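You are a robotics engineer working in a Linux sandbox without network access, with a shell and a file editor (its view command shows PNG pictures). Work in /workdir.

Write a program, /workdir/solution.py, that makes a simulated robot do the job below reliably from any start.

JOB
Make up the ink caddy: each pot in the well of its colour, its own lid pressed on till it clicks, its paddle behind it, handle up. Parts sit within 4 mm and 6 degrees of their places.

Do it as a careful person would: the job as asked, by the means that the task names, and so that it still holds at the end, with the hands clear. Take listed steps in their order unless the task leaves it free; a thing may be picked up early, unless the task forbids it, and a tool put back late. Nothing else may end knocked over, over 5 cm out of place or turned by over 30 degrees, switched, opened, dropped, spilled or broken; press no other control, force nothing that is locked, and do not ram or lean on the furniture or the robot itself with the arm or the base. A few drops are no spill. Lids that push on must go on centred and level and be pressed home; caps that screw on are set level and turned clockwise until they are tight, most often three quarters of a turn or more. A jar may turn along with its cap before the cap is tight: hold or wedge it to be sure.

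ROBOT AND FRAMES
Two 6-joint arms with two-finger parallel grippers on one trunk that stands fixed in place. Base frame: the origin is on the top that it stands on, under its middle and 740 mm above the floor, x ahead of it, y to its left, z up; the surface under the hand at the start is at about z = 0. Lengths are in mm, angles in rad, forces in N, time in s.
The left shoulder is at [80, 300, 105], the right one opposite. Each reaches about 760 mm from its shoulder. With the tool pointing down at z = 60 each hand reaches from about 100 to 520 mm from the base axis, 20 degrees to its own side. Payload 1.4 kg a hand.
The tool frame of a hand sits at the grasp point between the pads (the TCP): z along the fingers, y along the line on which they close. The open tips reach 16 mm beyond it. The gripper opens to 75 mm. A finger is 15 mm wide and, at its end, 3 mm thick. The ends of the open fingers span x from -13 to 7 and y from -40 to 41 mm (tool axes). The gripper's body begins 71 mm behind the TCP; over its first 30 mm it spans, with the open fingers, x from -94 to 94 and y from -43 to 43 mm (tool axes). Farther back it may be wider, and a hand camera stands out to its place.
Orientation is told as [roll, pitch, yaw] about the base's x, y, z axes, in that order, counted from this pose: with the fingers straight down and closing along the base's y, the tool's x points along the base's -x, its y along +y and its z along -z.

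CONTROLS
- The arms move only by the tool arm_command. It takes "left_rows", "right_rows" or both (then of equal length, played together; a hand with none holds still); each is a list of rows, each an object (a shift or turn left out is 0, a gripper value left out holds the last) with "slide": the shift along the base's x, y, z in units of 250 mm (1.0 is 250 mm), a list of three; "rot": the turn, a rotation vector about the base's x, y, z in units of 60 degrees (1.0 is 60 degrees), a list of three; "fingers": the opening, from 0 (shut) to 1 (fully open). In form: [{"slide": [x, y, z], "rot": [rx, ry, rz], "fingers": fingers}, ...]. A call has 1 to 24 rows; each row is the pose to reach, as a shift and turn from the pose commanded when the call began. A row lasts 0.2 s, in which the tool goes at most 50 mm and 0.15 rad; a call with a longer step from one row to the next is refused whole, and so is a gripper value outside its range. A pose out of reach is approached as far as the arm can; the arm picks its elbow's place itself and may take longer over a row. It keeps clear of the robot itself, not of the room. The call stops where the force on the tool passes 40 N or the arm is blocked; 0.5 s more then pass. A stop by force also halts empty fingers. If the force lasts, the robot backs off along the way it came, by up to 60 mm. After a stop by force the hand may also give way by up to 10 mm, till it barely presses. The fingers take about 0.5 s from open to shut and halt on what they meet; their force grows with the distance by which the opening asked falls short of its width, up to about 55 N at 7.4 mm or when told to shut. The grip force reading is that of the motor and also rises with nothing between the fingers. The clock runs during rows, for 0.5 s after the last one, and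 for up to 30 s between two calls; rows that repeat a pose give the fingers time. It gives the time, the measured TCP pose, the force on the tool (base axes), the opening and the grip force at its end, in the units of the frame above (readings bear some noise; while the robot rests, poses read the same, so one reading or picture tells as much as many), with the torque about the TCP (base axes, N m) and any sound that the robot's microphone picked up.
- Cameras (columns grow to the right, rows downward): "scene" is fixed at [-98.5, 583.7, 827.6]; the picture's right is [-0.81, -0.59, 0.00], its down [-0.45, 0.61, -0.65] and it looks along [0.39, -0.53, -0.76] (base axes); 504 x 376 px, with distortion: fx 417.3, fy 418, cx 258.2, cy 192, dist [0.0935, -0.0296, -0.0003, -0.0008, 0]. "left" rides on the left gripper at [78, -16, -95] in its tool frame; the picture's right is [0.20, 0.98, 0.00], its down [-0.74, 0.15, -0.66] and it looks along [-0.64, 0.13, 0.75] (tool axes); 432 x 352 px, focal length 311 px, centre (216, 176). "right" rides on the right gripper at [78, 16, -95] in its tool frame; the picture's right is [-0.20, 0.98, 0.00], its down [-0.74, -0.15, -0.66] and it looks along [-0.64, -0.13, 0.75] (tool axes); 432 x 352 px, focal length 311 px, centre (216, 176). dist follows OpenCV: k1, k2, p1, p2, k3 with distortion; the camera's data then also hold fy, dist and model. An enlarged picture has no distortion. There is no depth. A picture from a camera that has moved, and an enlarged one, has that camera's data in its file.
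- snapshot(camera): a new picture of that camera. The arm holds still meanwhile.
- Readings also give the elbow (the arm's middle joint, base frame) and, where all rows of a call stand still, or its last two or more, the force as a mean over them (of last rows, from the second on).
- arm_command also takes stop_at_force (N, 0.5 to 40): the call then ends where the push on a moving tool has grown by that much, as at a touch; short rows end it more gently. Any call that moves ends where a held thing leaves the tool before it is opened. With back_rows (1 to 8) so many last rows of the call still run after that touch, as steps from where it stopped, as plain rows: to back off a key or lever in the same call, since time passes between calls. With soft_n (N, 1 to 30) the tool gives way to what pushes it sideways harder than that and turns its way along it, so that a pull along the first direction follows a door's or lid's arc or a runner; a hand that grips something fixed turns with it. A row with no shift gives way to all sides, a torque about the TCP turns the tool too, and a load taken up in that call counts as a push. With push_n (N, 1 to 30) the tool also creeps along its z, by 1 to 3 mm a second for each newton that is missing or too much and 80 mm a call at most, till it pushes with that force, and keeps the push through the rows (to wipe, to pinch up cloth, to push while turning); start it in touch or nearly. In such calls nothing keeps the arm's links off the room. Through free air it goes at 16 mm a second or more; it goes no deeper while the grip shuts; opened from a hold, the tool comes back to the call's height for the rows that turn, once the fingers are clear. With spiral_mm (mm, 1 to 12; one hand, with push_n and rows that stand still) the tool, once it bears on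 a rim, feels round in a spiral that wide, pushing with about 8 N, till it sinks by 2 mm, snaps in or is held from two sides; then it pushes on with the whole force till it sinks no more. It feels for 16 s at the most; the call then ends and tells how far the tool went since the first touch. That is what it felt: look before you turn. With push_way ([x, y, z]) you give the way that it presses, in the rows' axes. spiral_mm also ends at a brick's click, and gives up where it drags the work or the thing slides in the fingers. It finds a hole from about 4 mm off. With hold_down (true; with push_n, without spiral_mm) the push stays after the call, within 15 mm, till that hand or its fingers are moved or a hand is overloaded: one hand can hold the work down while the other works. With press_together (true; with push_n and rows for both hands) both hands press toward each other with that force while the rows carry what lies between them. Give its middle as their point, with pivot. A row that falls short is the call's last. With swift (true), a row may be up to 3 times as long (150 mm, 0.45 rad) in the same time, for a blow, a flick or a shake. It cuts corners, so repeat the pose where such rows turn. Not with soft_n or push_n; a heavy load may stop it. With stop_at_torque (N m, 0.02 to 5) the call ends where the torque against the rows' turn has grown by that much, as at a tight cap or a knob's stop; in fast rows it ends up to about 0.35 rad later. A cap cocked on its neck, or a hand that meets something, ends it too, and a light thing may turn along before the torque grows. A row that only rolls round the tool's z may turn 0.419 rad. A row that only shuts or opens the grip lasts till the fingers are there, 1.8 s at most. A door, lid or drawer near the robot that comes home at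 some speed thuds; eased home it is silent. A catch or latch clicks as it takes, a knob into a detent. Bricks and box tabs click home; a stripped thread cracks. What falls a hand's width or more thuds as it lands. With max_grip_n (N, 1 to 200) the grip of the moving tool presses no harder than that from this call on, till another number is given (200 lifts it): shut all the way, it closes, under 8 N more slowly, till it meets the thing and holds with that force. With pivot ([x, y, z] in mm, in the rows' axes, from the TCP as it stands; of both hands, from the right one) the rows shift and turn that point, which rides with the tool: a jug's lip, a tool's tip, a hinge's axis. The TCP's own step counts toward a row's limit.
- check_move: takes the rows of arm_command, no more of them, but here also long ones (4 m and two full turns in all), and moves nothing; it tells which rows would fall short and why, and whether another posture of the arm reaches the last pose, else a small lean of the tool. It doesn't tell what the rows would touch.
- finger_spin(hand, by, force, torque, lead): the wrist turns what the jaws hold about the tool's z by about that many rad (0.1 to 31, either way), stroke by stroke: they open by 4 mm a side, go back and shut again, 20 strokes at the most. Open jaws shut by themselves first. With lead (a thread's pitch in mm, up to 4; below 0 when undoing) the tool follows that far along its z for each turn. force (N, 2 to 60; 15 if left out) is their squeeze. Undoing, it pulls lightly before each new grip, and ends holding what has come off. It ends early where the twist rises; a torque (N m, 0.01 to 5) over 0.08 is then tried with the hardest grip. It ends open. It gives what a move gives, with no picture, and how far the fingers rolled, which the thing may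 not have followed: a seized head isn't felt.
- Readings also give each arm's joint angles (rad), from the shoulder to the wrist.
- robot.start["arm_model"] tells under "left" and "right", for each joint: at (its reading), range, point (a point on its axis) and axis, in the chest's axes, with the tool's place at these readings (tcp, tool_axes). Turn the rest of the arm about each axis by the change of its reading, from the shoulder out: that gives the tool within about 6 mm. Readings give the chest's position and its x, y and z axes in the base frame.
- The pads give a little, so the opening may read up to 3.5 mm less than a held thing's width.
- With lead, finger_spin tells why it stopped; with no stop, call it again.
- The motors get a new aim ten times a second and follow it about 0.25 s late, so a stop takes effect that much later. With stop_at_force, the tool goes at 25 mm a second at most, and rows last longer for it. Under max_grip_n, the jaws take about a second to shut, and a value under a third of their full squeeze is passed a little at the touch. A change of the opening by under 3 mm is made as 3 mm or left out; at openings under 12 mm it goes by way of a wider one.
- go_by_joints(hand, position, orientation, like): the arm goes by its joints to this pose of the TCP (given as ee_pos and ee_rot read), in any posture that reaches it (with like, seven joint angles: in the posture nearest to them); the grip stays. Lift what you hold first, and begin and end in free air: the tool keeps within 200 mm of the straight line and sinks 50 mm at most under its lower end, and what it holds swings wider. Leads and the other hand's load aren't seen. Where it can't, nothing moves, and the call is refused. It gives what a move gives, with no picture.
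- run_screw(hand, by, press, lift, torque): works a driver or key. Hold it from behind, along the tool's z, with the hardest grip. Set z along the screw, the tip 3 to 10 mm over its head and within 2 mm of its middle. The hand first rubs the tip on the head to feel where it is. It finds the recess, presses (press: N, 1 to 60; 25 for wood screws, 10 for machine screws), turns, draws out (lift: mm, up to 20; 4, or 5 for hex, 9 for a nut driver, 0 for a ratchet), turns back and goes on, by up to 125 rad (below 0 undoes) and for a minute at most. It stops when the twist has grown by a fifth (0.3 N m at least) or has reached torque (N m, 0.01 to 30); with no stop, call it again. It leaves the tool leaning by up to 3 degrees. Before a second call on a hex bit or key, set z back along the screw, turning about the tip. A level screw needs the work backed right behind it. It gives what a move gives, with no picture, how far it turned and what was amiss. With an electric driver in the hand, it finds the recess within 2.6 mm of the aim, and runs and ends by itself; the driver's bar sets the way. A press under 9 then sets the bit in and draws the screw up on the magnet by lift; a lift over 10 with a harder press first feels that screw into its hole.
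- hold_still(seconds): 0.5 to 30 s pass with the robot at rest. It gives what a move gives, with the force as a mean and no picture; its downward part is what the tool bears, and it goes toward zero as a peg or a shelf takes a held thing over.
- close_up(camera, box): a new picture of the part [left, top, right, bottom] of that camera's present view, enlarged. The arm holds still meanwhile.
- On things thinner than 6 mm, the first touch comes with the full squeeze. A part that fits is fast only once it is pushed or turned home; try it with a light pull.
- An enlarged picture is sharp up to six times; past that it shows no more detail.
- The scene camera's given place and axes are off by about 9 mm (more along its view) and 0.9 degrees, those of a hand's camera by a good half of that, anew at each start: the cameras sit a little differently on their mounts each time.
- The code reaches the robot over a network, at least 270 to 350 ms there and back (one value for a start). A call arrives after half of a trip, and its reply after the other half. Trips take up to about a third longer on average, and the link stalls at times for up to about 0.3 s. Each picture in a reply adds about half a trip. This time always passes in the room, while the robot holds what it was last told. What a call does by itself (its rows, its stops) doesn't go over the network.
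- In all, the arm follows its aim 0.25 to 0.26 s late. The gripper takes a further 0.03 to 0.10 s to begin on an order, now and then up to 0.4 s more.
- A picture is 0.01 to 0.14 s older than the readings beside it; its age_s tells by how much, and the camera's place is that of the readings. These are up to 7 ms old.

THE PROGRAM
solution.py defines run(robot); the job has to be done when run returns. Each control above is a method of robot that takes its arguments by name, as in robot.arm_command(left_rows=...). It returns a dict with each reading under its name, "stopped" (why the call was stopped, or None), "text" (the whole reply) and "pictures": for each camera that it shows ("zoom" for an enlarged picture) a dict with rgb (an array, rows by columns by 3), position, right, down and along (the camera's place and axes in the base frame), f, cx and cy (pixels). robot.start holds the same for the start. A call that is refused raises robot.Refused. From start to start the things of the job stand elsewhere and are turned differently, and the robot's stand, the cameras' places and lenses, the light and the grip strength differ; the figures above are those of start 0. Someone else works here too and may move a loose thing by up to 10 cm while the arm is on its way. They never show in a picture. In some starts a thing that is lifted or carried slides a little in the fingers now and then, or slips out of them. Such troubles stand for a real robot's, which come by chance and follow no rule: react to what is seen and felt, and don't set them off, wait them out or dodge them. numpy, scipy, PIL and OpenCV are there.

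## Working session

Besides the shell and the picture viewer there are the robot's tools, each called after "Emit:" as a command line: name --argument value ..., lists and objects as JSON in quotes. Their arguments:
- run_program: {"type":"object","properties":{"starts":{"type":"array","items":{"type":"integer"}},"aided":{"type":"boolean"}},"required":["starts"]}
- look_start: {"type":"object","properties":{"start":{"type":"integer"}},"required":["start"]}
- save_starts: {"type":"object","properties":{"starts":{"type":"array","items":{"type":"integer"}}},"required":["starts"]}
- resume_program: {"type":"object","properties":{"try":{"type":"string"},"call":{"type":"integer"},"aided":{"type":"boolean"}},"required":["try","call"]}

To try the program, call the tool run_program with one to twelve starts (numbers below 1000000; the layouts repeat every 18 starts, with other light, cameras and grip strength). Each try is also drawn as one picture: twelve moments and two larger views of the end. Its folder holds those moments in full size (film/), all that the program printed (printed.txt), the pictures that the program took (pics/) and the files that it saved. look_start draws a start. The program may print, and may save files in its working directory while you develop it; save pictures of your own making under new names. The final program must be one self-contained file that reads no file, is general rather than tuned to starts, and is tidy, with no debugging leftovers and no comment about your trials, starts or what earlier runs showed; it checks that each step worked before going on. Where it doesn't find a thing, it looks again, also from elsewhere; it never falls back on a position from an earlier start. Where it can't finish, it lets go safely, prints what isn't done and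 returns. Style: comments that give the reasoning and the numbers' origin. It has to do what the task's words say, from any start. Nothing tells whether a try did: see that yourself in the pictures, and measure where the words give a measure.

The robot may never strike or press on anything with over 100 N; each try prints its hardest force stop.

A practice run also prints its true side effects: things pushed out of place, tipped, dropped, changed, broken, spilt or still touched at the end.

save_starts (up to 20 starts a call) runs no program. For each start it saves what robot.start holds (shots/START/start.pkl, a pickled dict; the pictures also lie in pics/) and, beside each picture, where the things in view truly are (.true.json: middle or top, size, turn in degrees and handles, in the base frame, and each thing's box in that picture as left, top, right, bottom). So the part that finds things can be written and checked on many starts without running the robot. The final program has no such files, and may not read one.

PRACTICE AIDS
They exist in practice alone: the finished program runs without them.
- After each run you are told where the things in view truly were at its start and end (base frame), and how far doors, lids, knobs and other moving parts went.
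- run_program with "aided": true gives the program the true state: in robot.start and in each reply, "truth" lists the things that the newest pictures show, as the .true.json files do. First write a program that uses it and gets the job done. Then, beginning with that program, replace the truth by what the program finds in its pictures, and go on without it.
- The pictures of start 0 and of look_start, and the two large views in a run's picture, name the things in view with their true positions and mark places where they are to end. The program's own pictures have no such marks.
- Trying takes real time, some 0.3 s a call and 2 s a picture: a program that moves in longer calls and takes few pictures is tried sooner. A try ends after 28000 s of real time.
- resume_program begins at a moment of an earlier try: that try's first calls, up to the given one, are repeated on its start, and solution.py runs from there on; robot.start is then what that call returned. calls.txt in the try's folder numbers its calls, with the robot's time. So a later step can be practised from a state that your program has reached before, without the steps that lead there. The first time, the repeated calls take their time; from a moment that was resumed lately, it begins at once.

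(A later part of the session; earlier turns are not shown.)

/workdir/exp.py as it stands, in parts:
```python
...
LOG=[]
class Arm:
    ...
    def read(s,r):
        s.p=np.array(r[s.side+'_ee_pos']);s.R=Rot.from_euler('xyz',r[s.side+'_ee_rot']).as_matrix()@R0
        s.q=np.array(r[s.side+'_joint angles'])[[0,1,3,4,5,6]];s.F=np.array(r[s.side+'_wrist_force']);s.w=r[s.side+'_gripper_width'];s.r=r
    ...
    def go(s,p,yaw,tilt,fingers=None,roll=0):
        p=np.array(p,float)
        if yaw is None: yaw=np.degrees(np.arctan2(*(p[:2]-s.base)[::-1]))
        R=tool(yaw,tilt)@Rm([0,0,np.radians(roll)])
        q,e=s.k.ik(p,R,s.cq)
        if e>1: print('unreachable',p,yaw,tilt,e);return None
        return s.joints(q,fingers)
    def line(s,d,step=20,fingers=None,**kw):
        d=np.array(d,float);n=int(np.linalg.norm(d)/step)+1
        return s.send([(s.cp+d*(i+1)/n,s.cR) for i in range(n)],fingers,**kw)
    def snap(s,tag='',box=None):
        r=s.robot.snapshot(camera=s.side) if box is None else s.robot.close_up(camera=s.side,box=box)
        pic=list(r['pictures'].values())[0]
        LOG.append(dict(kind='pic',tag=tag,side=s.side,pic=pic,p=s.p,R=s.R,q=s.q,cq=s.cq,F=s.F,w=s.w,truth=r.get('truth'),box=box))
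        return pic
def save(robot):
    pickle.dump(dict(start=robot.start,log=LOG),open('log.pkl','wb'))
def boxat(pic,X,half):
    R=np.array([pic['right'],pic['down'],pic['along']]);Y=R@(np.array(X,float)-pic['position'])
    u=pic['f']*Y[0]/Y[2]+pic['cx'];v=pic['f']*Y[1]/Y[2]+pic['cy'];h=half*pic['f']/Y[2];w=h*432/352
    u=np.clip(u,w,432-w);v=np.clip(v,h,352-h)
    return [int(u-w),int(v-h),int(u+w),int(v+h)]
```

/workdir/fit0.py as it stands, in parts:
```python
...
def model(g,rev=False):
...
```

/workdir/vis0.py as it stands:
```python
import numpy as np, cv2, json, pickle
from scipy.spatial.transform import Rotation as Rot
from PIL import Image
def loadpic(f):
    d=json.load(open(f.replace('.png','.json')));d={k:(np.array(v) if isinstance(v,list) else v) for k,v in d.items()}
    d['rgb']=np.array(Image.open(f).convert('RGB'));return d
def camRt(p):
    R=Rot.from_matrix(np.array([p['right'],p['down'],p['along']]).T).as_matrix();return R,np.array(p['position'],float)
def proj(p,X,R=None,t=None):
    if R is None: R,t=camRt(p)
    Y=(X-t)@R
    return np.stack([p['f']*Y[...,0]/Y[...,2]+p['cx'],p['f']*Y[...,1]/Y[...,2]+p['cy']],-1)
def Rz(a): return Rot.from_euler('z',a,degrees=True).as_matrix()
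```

View /workdir/pics/m.png

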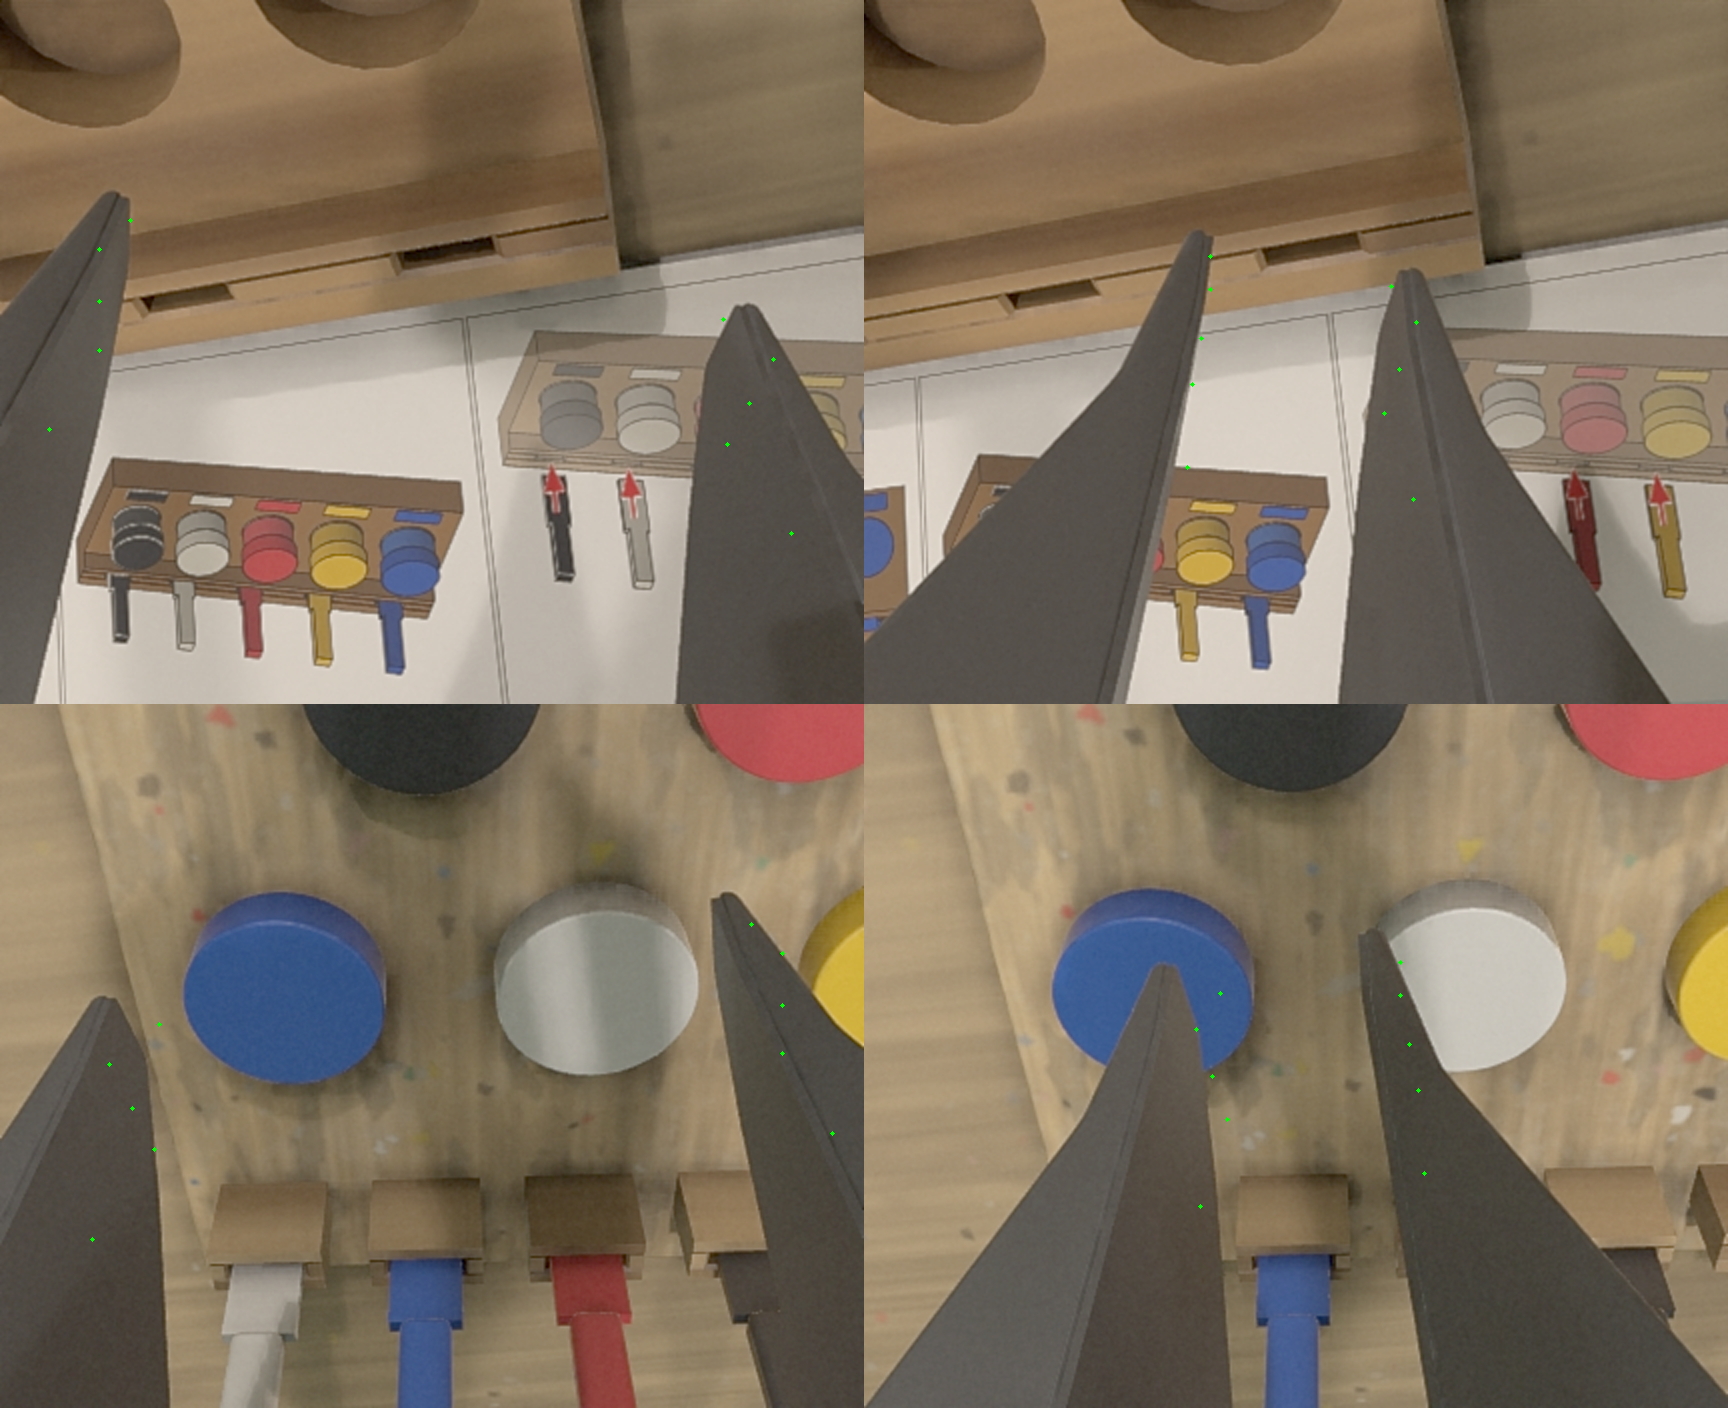

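```bash
cd /workdir; cat > solution.py <<'E'
import sys; sys.path.insert(0,'/workdir')
from exp import *
def run(robot):
    L=Arm(robot,'left');R=Arm(robot,'right')
    L.line([0,0,25]);R.line([0,0,25])
    L.go([300,250,160],0,10);R.go([300,-250,160],0,10)
    R.go([240,-60,150],80,20);R.go([230,-30,140],85,50)
    def look(tag):
        p=R.snap(tag);LOG[-1]['other']=(L.p,L.R,L.w)
        R.snap(tag,boxat(p,L.p+[0,0,15],50));LOG[-1]['other']=(L.p,L.R,L.w)
    L.go([230,90,100],0,0);look('side')
    L.go([230,90,100],-90,0);look('front')
    L.go([230,90,100],-90,0,fingers=.3);L.line([0,0,0]);look('front')
    save(robot)
E
```

```text
(no output)
```

Emit:
run_program --starts '[13]'

```text
start 13: the program ran to its end; ended at 24 s after 16 calls; force stops 0; side effects: none; picture: runs/009_start13/film.png
truly, at the start (base frame, mm): ink caddy middle [387.0, 11.0, 25.0], turned -96.0 degrees; blue ink pot middle [411.0, 370.0, 35.0], turned -94.0 degrees; blue ink paddle middle [392.0, -397.0, 59.0], turned -90.0 degrees; yellow ink pot middle [295.0, 423.0, 35.0], turned -94.0 degrees; yellow ink paddle middle [391.0, -259.0, 59.0], turned -90.0 degrees; red ink pot middle [402.0, 446.0, 35.0], turned -94.0 degrees; red ink paddle middle [392.0, -351.0, 59.0], turned -90.0 degrees; white ink pot middle [391.0, 296.0, 35.0], turned -94.0 degrees; white ink paddle middle [392.0, -443.0, 59.0], turned -90.0 degrees; black ink pot middle [288.0, 334.0, 35.0], turned -94.0 degrees; black ink paddle middle [391.0, -305.0, 59.0], turned -90.0 degrees; blue pot lid middle [310.0, -429.0, 16.0], turned -90.0 degrees; yellow pot lid middle [310.0, -273.0, 16.0], turned -90.0 degrees; red pot lid middle [230.0, -312.0, 16.0], turned -90.0 degrees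; white pot lid middle [310.0, -351.0, 16.0], turned -90.0 degrees; black pot lid middle [230.0, -391.0, 16.0], turned -90.0 degrees
truly, at the end (base frame, mm): ink caddy middle [387.0, 11.0, 25.0], turned -96.0 degrees; blue ink pot middle [411.0, 370.0, 35.0], turned -94.0 degrees; yellow ink pot middle [295.0, 423.0, 35.0], turned -94.0 degrees; yellow ink paddle middle [391.0, -259.0, 59.0], turned -90.0 degrees; red ink pot middle [402.0, 446.0, 35.0], turned -94.0 degrees; white ink pot middle [391.0, 296.0, 35.0], turned -94.0 degrees; black ink pot middle [288.0, 334.0, 35.0], turned -94.0 degrees; blue pot lid middle [310.0, -429.0, 16.0], turned -90.0 degrees; yellow pot lid middle [310.0, -273.0, 16.0], turned -90.0 degrees; red pot lid middle [230.0, -312.0, 16.0], turned -90.0 degrees; white pot lid middle [310.0, -351.0, 16.0], turned -90.0 degrees; black pot lid middle [230.0, -391.0, 16.0], turned -90.0 degrees; pot board middle [336.0, 375.0, 5.0], turned -94.0 degrees; caddy leaflet middle [578.0, 11.0, 133.0], turned -90.0 degrees; lid board middle [305.0, -351.0, 19.0], turned -90.0 degrees
   >> left hand out of reach, approached as far as the arm can: row 9 (row 9: the arm would meet the other arm; short by 1.0 mm and 0.14 rad)
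```

```bash
cd /workdir; python3 - <<'E'
from vis0 import *
import glob
D=pickle.load(open(sorted(glob.glob('runs/*/log.pkl'))[-1],'rb'))
P=[e for e in D['log'] if e['kind']=='pic']
ims=[]
for e in P[:4]:
    p=e['pic'];pp,RR,w=e['other']
    ims.append(cv2.resize((255*(p['rgb']/255)**.6).astype('uint8')[::-1,::-1],None,fx=1.8,fy=1.8,interpolation=cv2.INTER_CUBIC))
    print(p['f'],RR.T@(p['position']-pp))
Image.fromarray(np.vstack([np.hstack(ims[:2]),np.hstack(ims[2:])])).save('pics/m.png')
E
```

```text
311.1 [  27.74692256 -241.71232724  -38.36924745]
850.6 [  27.74692256 -241.71232724  -38.36924745]
311.1 [-154.22537686 -199.09755613  -43.00681663]
876.0 [-154.22537686 -199.09755613  -43.00681663]
```

View /workdir/pics/m.png

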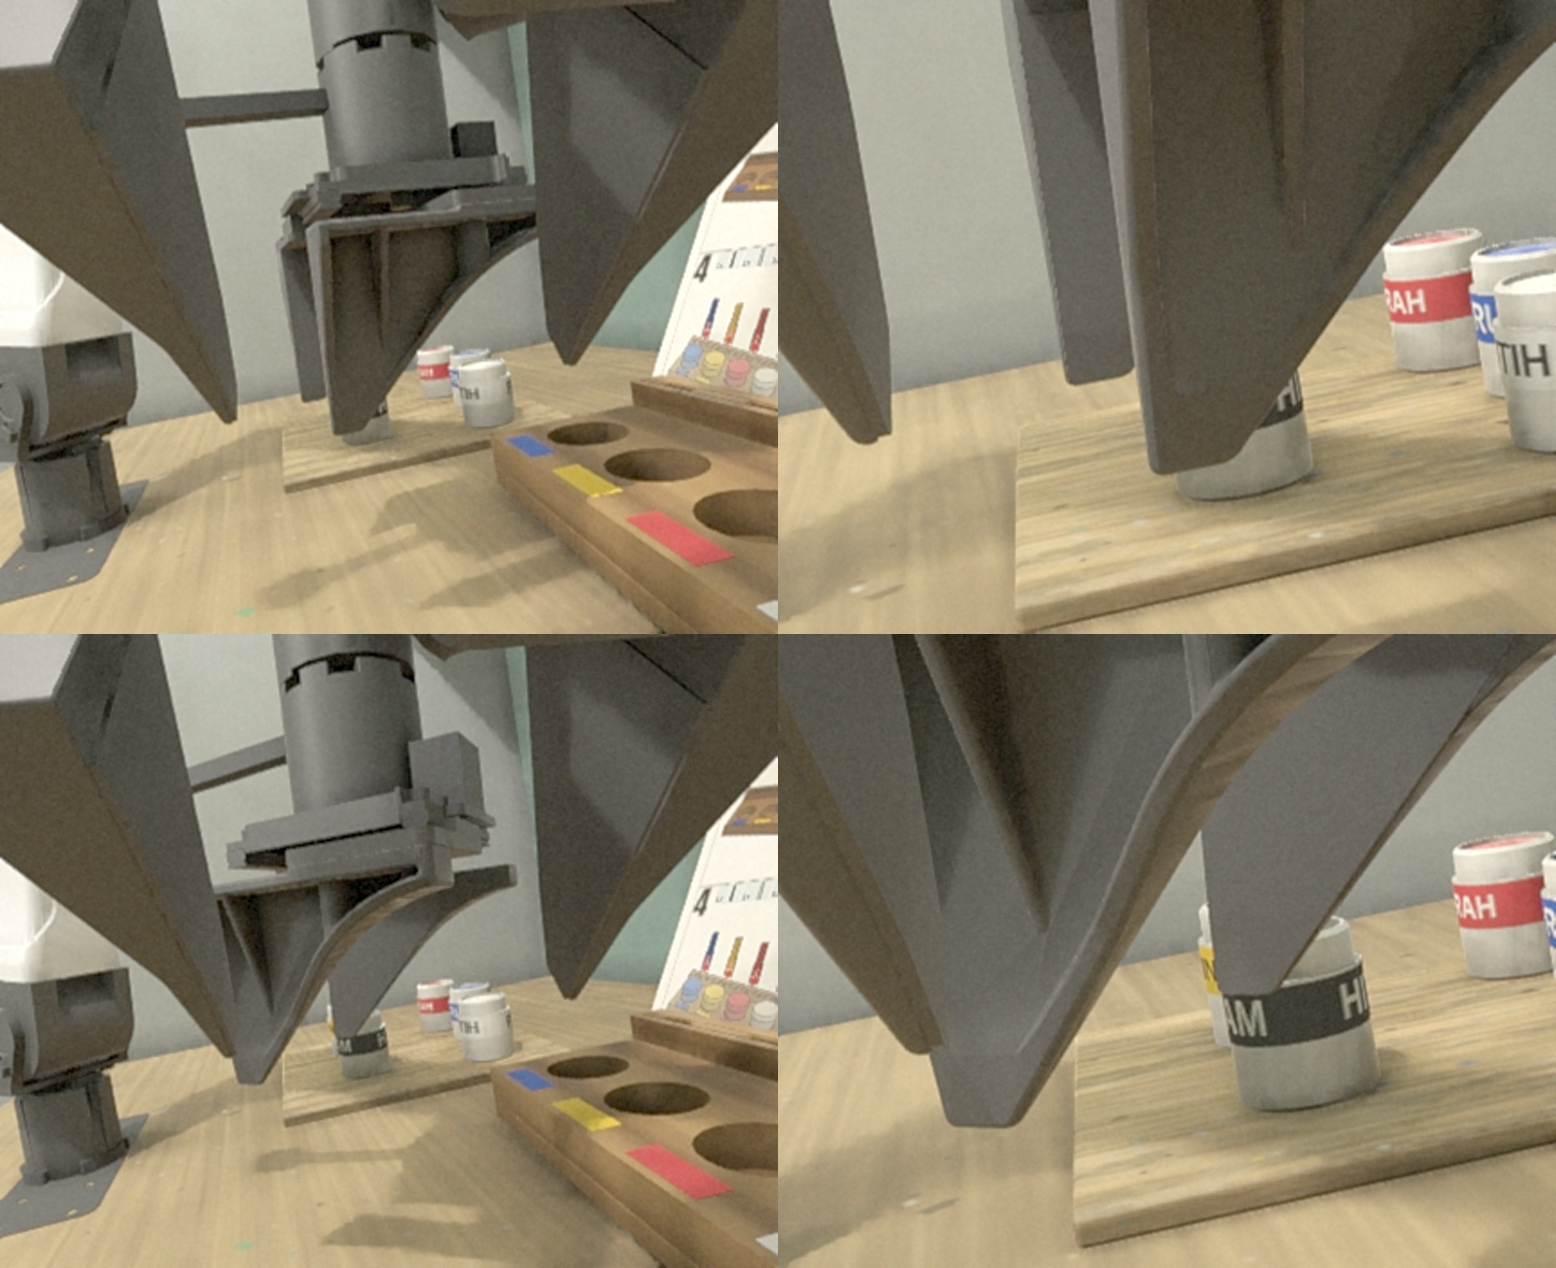

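```bash
mkdir -p /workdir/src; cd /workdir; cat > src/a_geom.py <<'E'
import cv2
import numpy as np
from scipy.ndimage import gaussian_filter1d
from scipy.optimize import least_squares
from scipy.spatial.transform import Rotation

inv, norm, rad = np.linalg.inv, np.linalg.norm, np.radians
UP = np.array([0.0, 0.0, 1.0])


# ---------------------------------------------------------------- poses (4 x 4 matrices, mm)

def frame(place=(0, 0, 0), turn=(0, 0, 0)):
    """The pose at a place, turned by a rotation vector."""
    pose = np.eye(4)
    pose[:3, :3] = cv2.Rodrigues(np.array(turn, float))[0]
    pose[:3, 3] = place
    return pose


def from_axes(place, axes):
    """The pose at a place whose x, y and z axes are the given (rounded) rows."""
    return frame(place, Rotation.from_matrix(np.array(axes, float).T).as_rotvec())


def upright(place, yaw=0.0):
    return frame(place, (0, 0, yaw))


def tool_pose(place, yaw, lean):
    """The tool pointing down, then leaning forward (its camera trails), heading along yaw."""
    return upright(place, yaw) @ frame(turn=(0, np.pi - lean, 0))


def apply(pose, points):
    return np.asarray(points, float) @ pose[:3, :3].T + pose[:3, 3]


def turn_of(pose):
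    return Rotation.from_matrix(pose[:3, :3]).as_rotvec()


def yaw_of(pose):
    return np.arctan2(pose[1, 0], pose[0, 0])


def tilt_of(pose):
    return np.arccos(np.clip(pose[2, 2], -1, 1))


def wrap(angle, period=2 * np.pi):
    return (angle + period / 2) % period - period / 2


def ramp(value, low, high):
    return np.clip((value - low) / (high - low), 0, 1)
E
cat > src/c_view.py <<'E'


# ---------------------------------------------------------------- pictures

class View:
    """A picture with its camera's pose; `screens` are convex bodies that hide what is behind."""

    def __init__(self, picture, camera, screens=()):
        self.rgb = cv2.GaussianBlur(picture["rgb"].astype(np.float32) / 255, (0, 0), 0.6)
        self.focal, self.centre = picture["f"], np.array([picture["cx"], picture["cy"]])
        self.camera, self.eye = camera, camera[:3, 3]
        self.open = np.ones(self.rgb.shape[:2], np.float32)
        self.colours = {}
        for body in screens:
            self.hide(body)

    def pixels(self, points):
        local = (points - self.eye) @ self.camera[:3, :3]
        return self.focal * local[..., :2] / np.maximum(local[..., 2:], 5) + self.centre

    def hide(self, body):
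        corners = np.clip(self.pixels(body), -5000, 5000).astype(np.int32)
        cv2.fillConvexPoly(self.open, cv2.convexHull(corners), 0)

    @staticmethod
    def sample(image, pixels):
        """The image's values at an array (n, m, 2) of pixels; 0 outside of it."""
        at = (pixels - 0.5).astype(np.float32)
        return cv2.remap(image, at[..., 0], at[..., 1], cv2.INTER_LINEAR)

    def likeness(self, colour):
        if colour not in self.colours:
            self.colours[colour] = likeness(self.rgb, colour).astype(np.float32)
        return self.colours[colour]

    def measure(self, edges, pose, reach):
        """Seeks each sample of a model's edges across its projected line, `reach` pixels each way.

        Gives the pixels found, the lines' normals, and which samples are in sight and found.
        """
        points, along, inward, contrast = edges
        pixels = self.pixels(apply(pose, points))
        tangent = self.pixels(apply(pose, points + 0.1 * along)) - pixels
        tangent /= norm(tangent, axis=1, keepdims=True) + 1e-9
        normal = tangent[:, ::-1] * (1, -1)
        inside = self.pixels(apply(pose, points + 0.1 * inward)) - pixels
        normal *= np.sign((normal * inside).sum(1, keepdims=True))
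        steps = np.arange(-reach - 2, reach + 2.01, 0.5)
        line = pixels[:, None] + steps[:, None] * normal[:, None]
        profile = np.mean([self.sample(self.rgb, line + k * tangent[:, None])
                           for k in (-1.5, -0.5, 0.5, 1.5)], axis=0)
        # The slope is taken relative to the brightness, so that it is the same in shade.
        slope = 2 * gaussian_filter1d(profile, 1.2, axis=1, order=1)
        slope /= profile.mean(1, keepdims=True) + 0.05
        strength = np.where(contrast.any(1)[:, None], np.einsum("nsk,nk->ns", slope, contrast),
                            norm(slope, axis=2))
        clear = self.sample(self.open, line) > 0.99
        clear = clear[:, :-8] & clear[:, 8:]
        nearness = 1 - 0.6 * (steps[4:-4] / (reach + 1)) ** 2
        best = np.argmax(strength[:, 4:-4] * nearness * clear, axis=1) + 4
        before, peak, after = (strength[np.arange(len(best)), best + k] for k in (-1, 0, 1))
        vertex = np.clip((before - after) / np.minimum(before - 2 * peak + after, -1e-9) / 2, -1, 1)
        found = pixels + (steps[best] + vertex / 2)[:, None] * normal
        in_sight = clear[:, clear.shape[1] // 2]
        return found, normal, in_sight, in_sight & (peak > 0.025) & (peak >= np.maximum(before, after))


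class Fit:
    """A model's pose, fitted to the edges in one or more views.

    `spread` tells how far the pose may lie from the guess: mm along and rad about its own axes.
    `share` is the part of the edge samples in sight that were met, `count` their number, and
    `doubt` the covariance that is left of the six freedoms.
    """

    def __init__(self, views, model, guess, spread, reach=4.0):
        shift = np.zeros(6)
        prior = np.diag(1 / np.square(spread))
        self.pose, self.doubt = guess, inv(prior)
        for narrowing in (1, 1, 0.6, 0.4, 0.25, 0, 0):
            found = []
            for view in views:
                edges = model(apply(inv(self.pose), view.eye))
                scale = view.focal / norm(view.eye - apply(self.pose, edges[0].mean(0)))
                span = max(2, round(reach * narrowing * scale))
                pixels, normal, in_sight, met = view.measure(edges, self.pose, span)
                found.append((view, edges[0][met], pixels[met], normal[met], span, in_sight.sum()))
            soft = np.concatenate([np.full(len(f[1]), max(0.5, f[4] / 4)) for f in found])

            def misses(change):
                pose = guess @ frame(change[:3], change[3:])
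                return np.concatenate([((view.pixels(apply(pose, points)) - pixels) * normal).sum(1)
                                       for view, points, pixels, normal, _, _ in found])

            for _ in range(3):
                miss = misses(shift)
                slope = np.array([misses(shift + 1e-4 * e) - miss for e in np.eye(6)]).T / 1e-4
                # Cauchy weights. Neighbouring samples err alike, so four count as one.
                weight = 0.25 / (soft ** 2 + miss ** 2)
                self.doubt = inv(slope.T @ (slope * weight[:, None]) + prior)
                shift = shift - self.doubt @ (slope.T @ (weight * miss) + prior @ shift)
            self.pose = guess @ frame(shift[:3], shift[3:])
        self.count = int((np.abs(misses(shift)) < 1.0).sum())
        self.share = self.count / max(1, sum(f[5] for f in found))
        self.strain = np.abs(shift / spread).max()
E
cat > shapes0.py <<'E'
exec(open('/workdir/src/a_geom.py').read())
exec(open('/workdir/src/c_view.py').read())
import pickle,glob
from PIL import Image
np.set_printoptions(suppress=True,linewidth=200,precision=2)
ANY=np.zeros(3);DARK=-np.ones(3)/3**.5
def line(a,b,inward,contrast=ANY,n=10):
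    a,b=np.array(a,float),np.array(b,float);s=(np.arange(n)+.5)/n
    return [a+s[:,None]*(b-a)]+[np.tile(v,(n,1)) for v in ((b-a)/norm(b-a),inward,contrast)]
def join(parts): return [np.vstack(p) for p in zip(*parts)]
def camof(p): return from_axes(p['position'],[p['right'],p['down'],p['along']])
def toolof(r,side):
    T=frame(r[side+'_ee_pos'],Rotation.from_euler('xyz',r[side+'_ee_rot']).as_rotvec());return T@frame(turn=(0,np.pi,0))
def draw(view,edges,pose,k=2,gam=.7):
    im=cv2.resize((255*view.rgb**gam).astype('uint8'),None,fx=k,fy=k,interpolation=cv2.INTER_CUBIC)
    for u in view.pixels(apply(pose,edges[0])): cv2.circle(im,tuple(np.clip(u*k,-99,9999).astype(int)),1,(0,255,0),-1)
    return im
def grid(ims,c,out='pics/m.png'):
    ims=list(ims)
    while len(ims)%c: ims.append(ims[0]*0)
    Image.fromarray(np.vstack([np.hstack(ims[i:i+c]) for i in range(0,len(ims),c)])).save(out)
def bundle(items,model,g,names,spread,rounds=(3,2,2),soft=.4):
    # items: dict(view,pose,guess,arg)
    for reach in rounds:
        Z=[]
        for it in items:
            eye=apply(inv(it['pose']),it['view'].eye);it['eye']=eye
            Z.append(it['view'].measure(model(g,eye,it.get('arg')),it['pose'],reach))
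        n=len(names)
        def f(x):
            h=dict(g);h.update({k:g[k]+x[i] for i,k in enumerate(names)});o=[]
            for it,y,(px,nr,_,ok) in zip(items,x[n:].reshape(-1,6),Z):
                P=it['pose']@frame(y[:3],y[3:]/50);D=inv(it['guess'])@P
                o.append(((it['view'].pixels(apply(P,model(h,it['eye'],it.get('arg'))[0][ok]))-px[ok])*nr[ok]).sum(1))
                o.append(np.r_[D[:3,3],turn_of(D)]/spread*.5)
            return np.concatenate(o+[x[:n]*.05])
        from scipy.sparse import lil_matrix
        N=[z[3].sum()+6 for z in Z];S=lil_matrix((sum(N)+n,n+6*len(items)));S[:,:n]=1;a=0
        for i,k in enumerate(N): S[a:a+k,n+6*i:n+6*i+6]=1;a+=k
        r=least_squares(f,np.zeros(S.shape[1]),jac_sparsity=S,loss='soft_l1',f_scale=soft,max_nfev=30,x_scale='jac')
        for i,k in enumerate(names): g[k]+=r.x[i]
        for it,y in zip(items,r.x[n:].reshape(-1,6)): it['pose']=it['pose']@frame(y[:3],y[3:]/50)
        print({k:round(float(v),2) for k,v in g.items()},'med',np.median(abs(r.fun)).round(2))
E
cat > fing0.py <<'E'
from shapes0 import *
g=dict(x0=7,x1=-7,t0=3,t1=3.5,kz=0,kx=8,ox=9,oy=15,px=-31)
def fingers(g,eye,w):
    P=[]
    for s in (1,-1):
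        y=lambda t:s*(w/2+t)
        P+=[line((g['x0'],y(g['t0']),14.5),(g['kx'],y(g['t1']),g['kz']+2),(0,-s,0),DARK,8),
            line((g['ox'],y(g['oy']),-25),(g['kx'],y(g['t1']+1),g['kz']-2),(0,-s,0),DARK,10),
            line((g['x0'],y(.8),16),(g['x0'],y(2.2),16),(0,0,-1),DARK,3),
            line((4,y(0),16),(-4,y(0),16),(0,s,0),DARK,5),
            line((g['x1']-1.4,y(0),14),(g['px'],y(0),-20),(0,s,0),DARK,12)]
    return join(P)
items=[];Ms={'left':[],'right':[]}
for s in range(18):
    st=pickle.load(open(f'shots/{s}/start.pkl','rb'))
    for side in ('left','right'):
        p=st['pictures'][side];M=inv(toolof(st,side))@camof(p);Ms[side].append(np.r_[M[:3,3],M[:3,2],M[:3,0]])
        v=View(p,M);w=st[side+'_gripper_width'];E=fingers(g,None,w)
        best=None
        for dx in (-5,0,5):
          for dy in (-5,0,5):
            F=Fit([v],lambda e:E,frame((dx,dy,0)),[8,8,8,.01,.01,.01],4)
            if best is None or F.count>best.count: best=F
        if best.share>.45: items.append(dict(view=v,pose=best.pose,guess=np.eye(4),arg=w))
for side in Ms: print(np.mean(Ms[side],0).round(4).tolist(),np.std(Ms[side],0).round(4).tolist())
print(len(items))
sp=np.array([4,4,4,.006,.006,.006])
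bundle(items,fingers,g,['x1','t0','t1','kx','ox','oy','px'],sp,(4,3,2,2))
T=np.array([it['pose'][:3,3] for it in items]);print(T.mean(0),T.std(0))
grid([draw(it['view'],fingers(g,None,it['arg']),it['pose'],3)[250:800,150:1100] for it in items[:4]],2)
E
python3 fing0.py
```

```text
[77.8461, -16.0469, -94.7787, -0.6431, 0.1333, 0.7541, 0.2029, 0.9792, -0.0] [0.2312, 0.1826, 0.178, 0.001, 0.001, 0.0008, 0.0009, 0.0002, 0.0012]
[77.9463, 16.0741, -94.658, -0.643, -0.1331, 0.7542, -0.203, 0.9792, -0.0002] [0.5923, 0.7244, 0.1541, 0.0008, 0.0012, 0.0006, 0.0012, 0.0002, 0.0011]
36
{'x0': 7.0, 'x1': -5.78, 't0': 2.97, 't1': 4.78, 'kz': 0.0, 'kx': 7.16, 'ox': 5.73, 'oy': 17.86, 'px': -31.67} med 0.23
{'x0': 7.0, 'x1': -5.65, 't0': 3.0, 't1': 5.17, 'kz': 0.0, 'kx': 6.83, 'ox': -0.47, 'oy': 23.21, 'px': -31.76} med 0.22
{'x0': 7.0, 'x1': -5.66, 't0': 3.01, 't1': 5.23, 'kz': 0.0, 'kx': 6.74, 'ox': 1.0, 'oy': 21.52, 'px': -31.71} med 0.21
{'x0': 7.0, 'x1': -5.66, 't0': 3.02, 't1': 5.43, 'kz': 0.0, 'kx': 6.41, 'ox': 2.49, 'oy': 19.67, 'px': -31.8} med 0.22
[-1.15  0.17 -0.88] [4.28 3.04 4.24]
```

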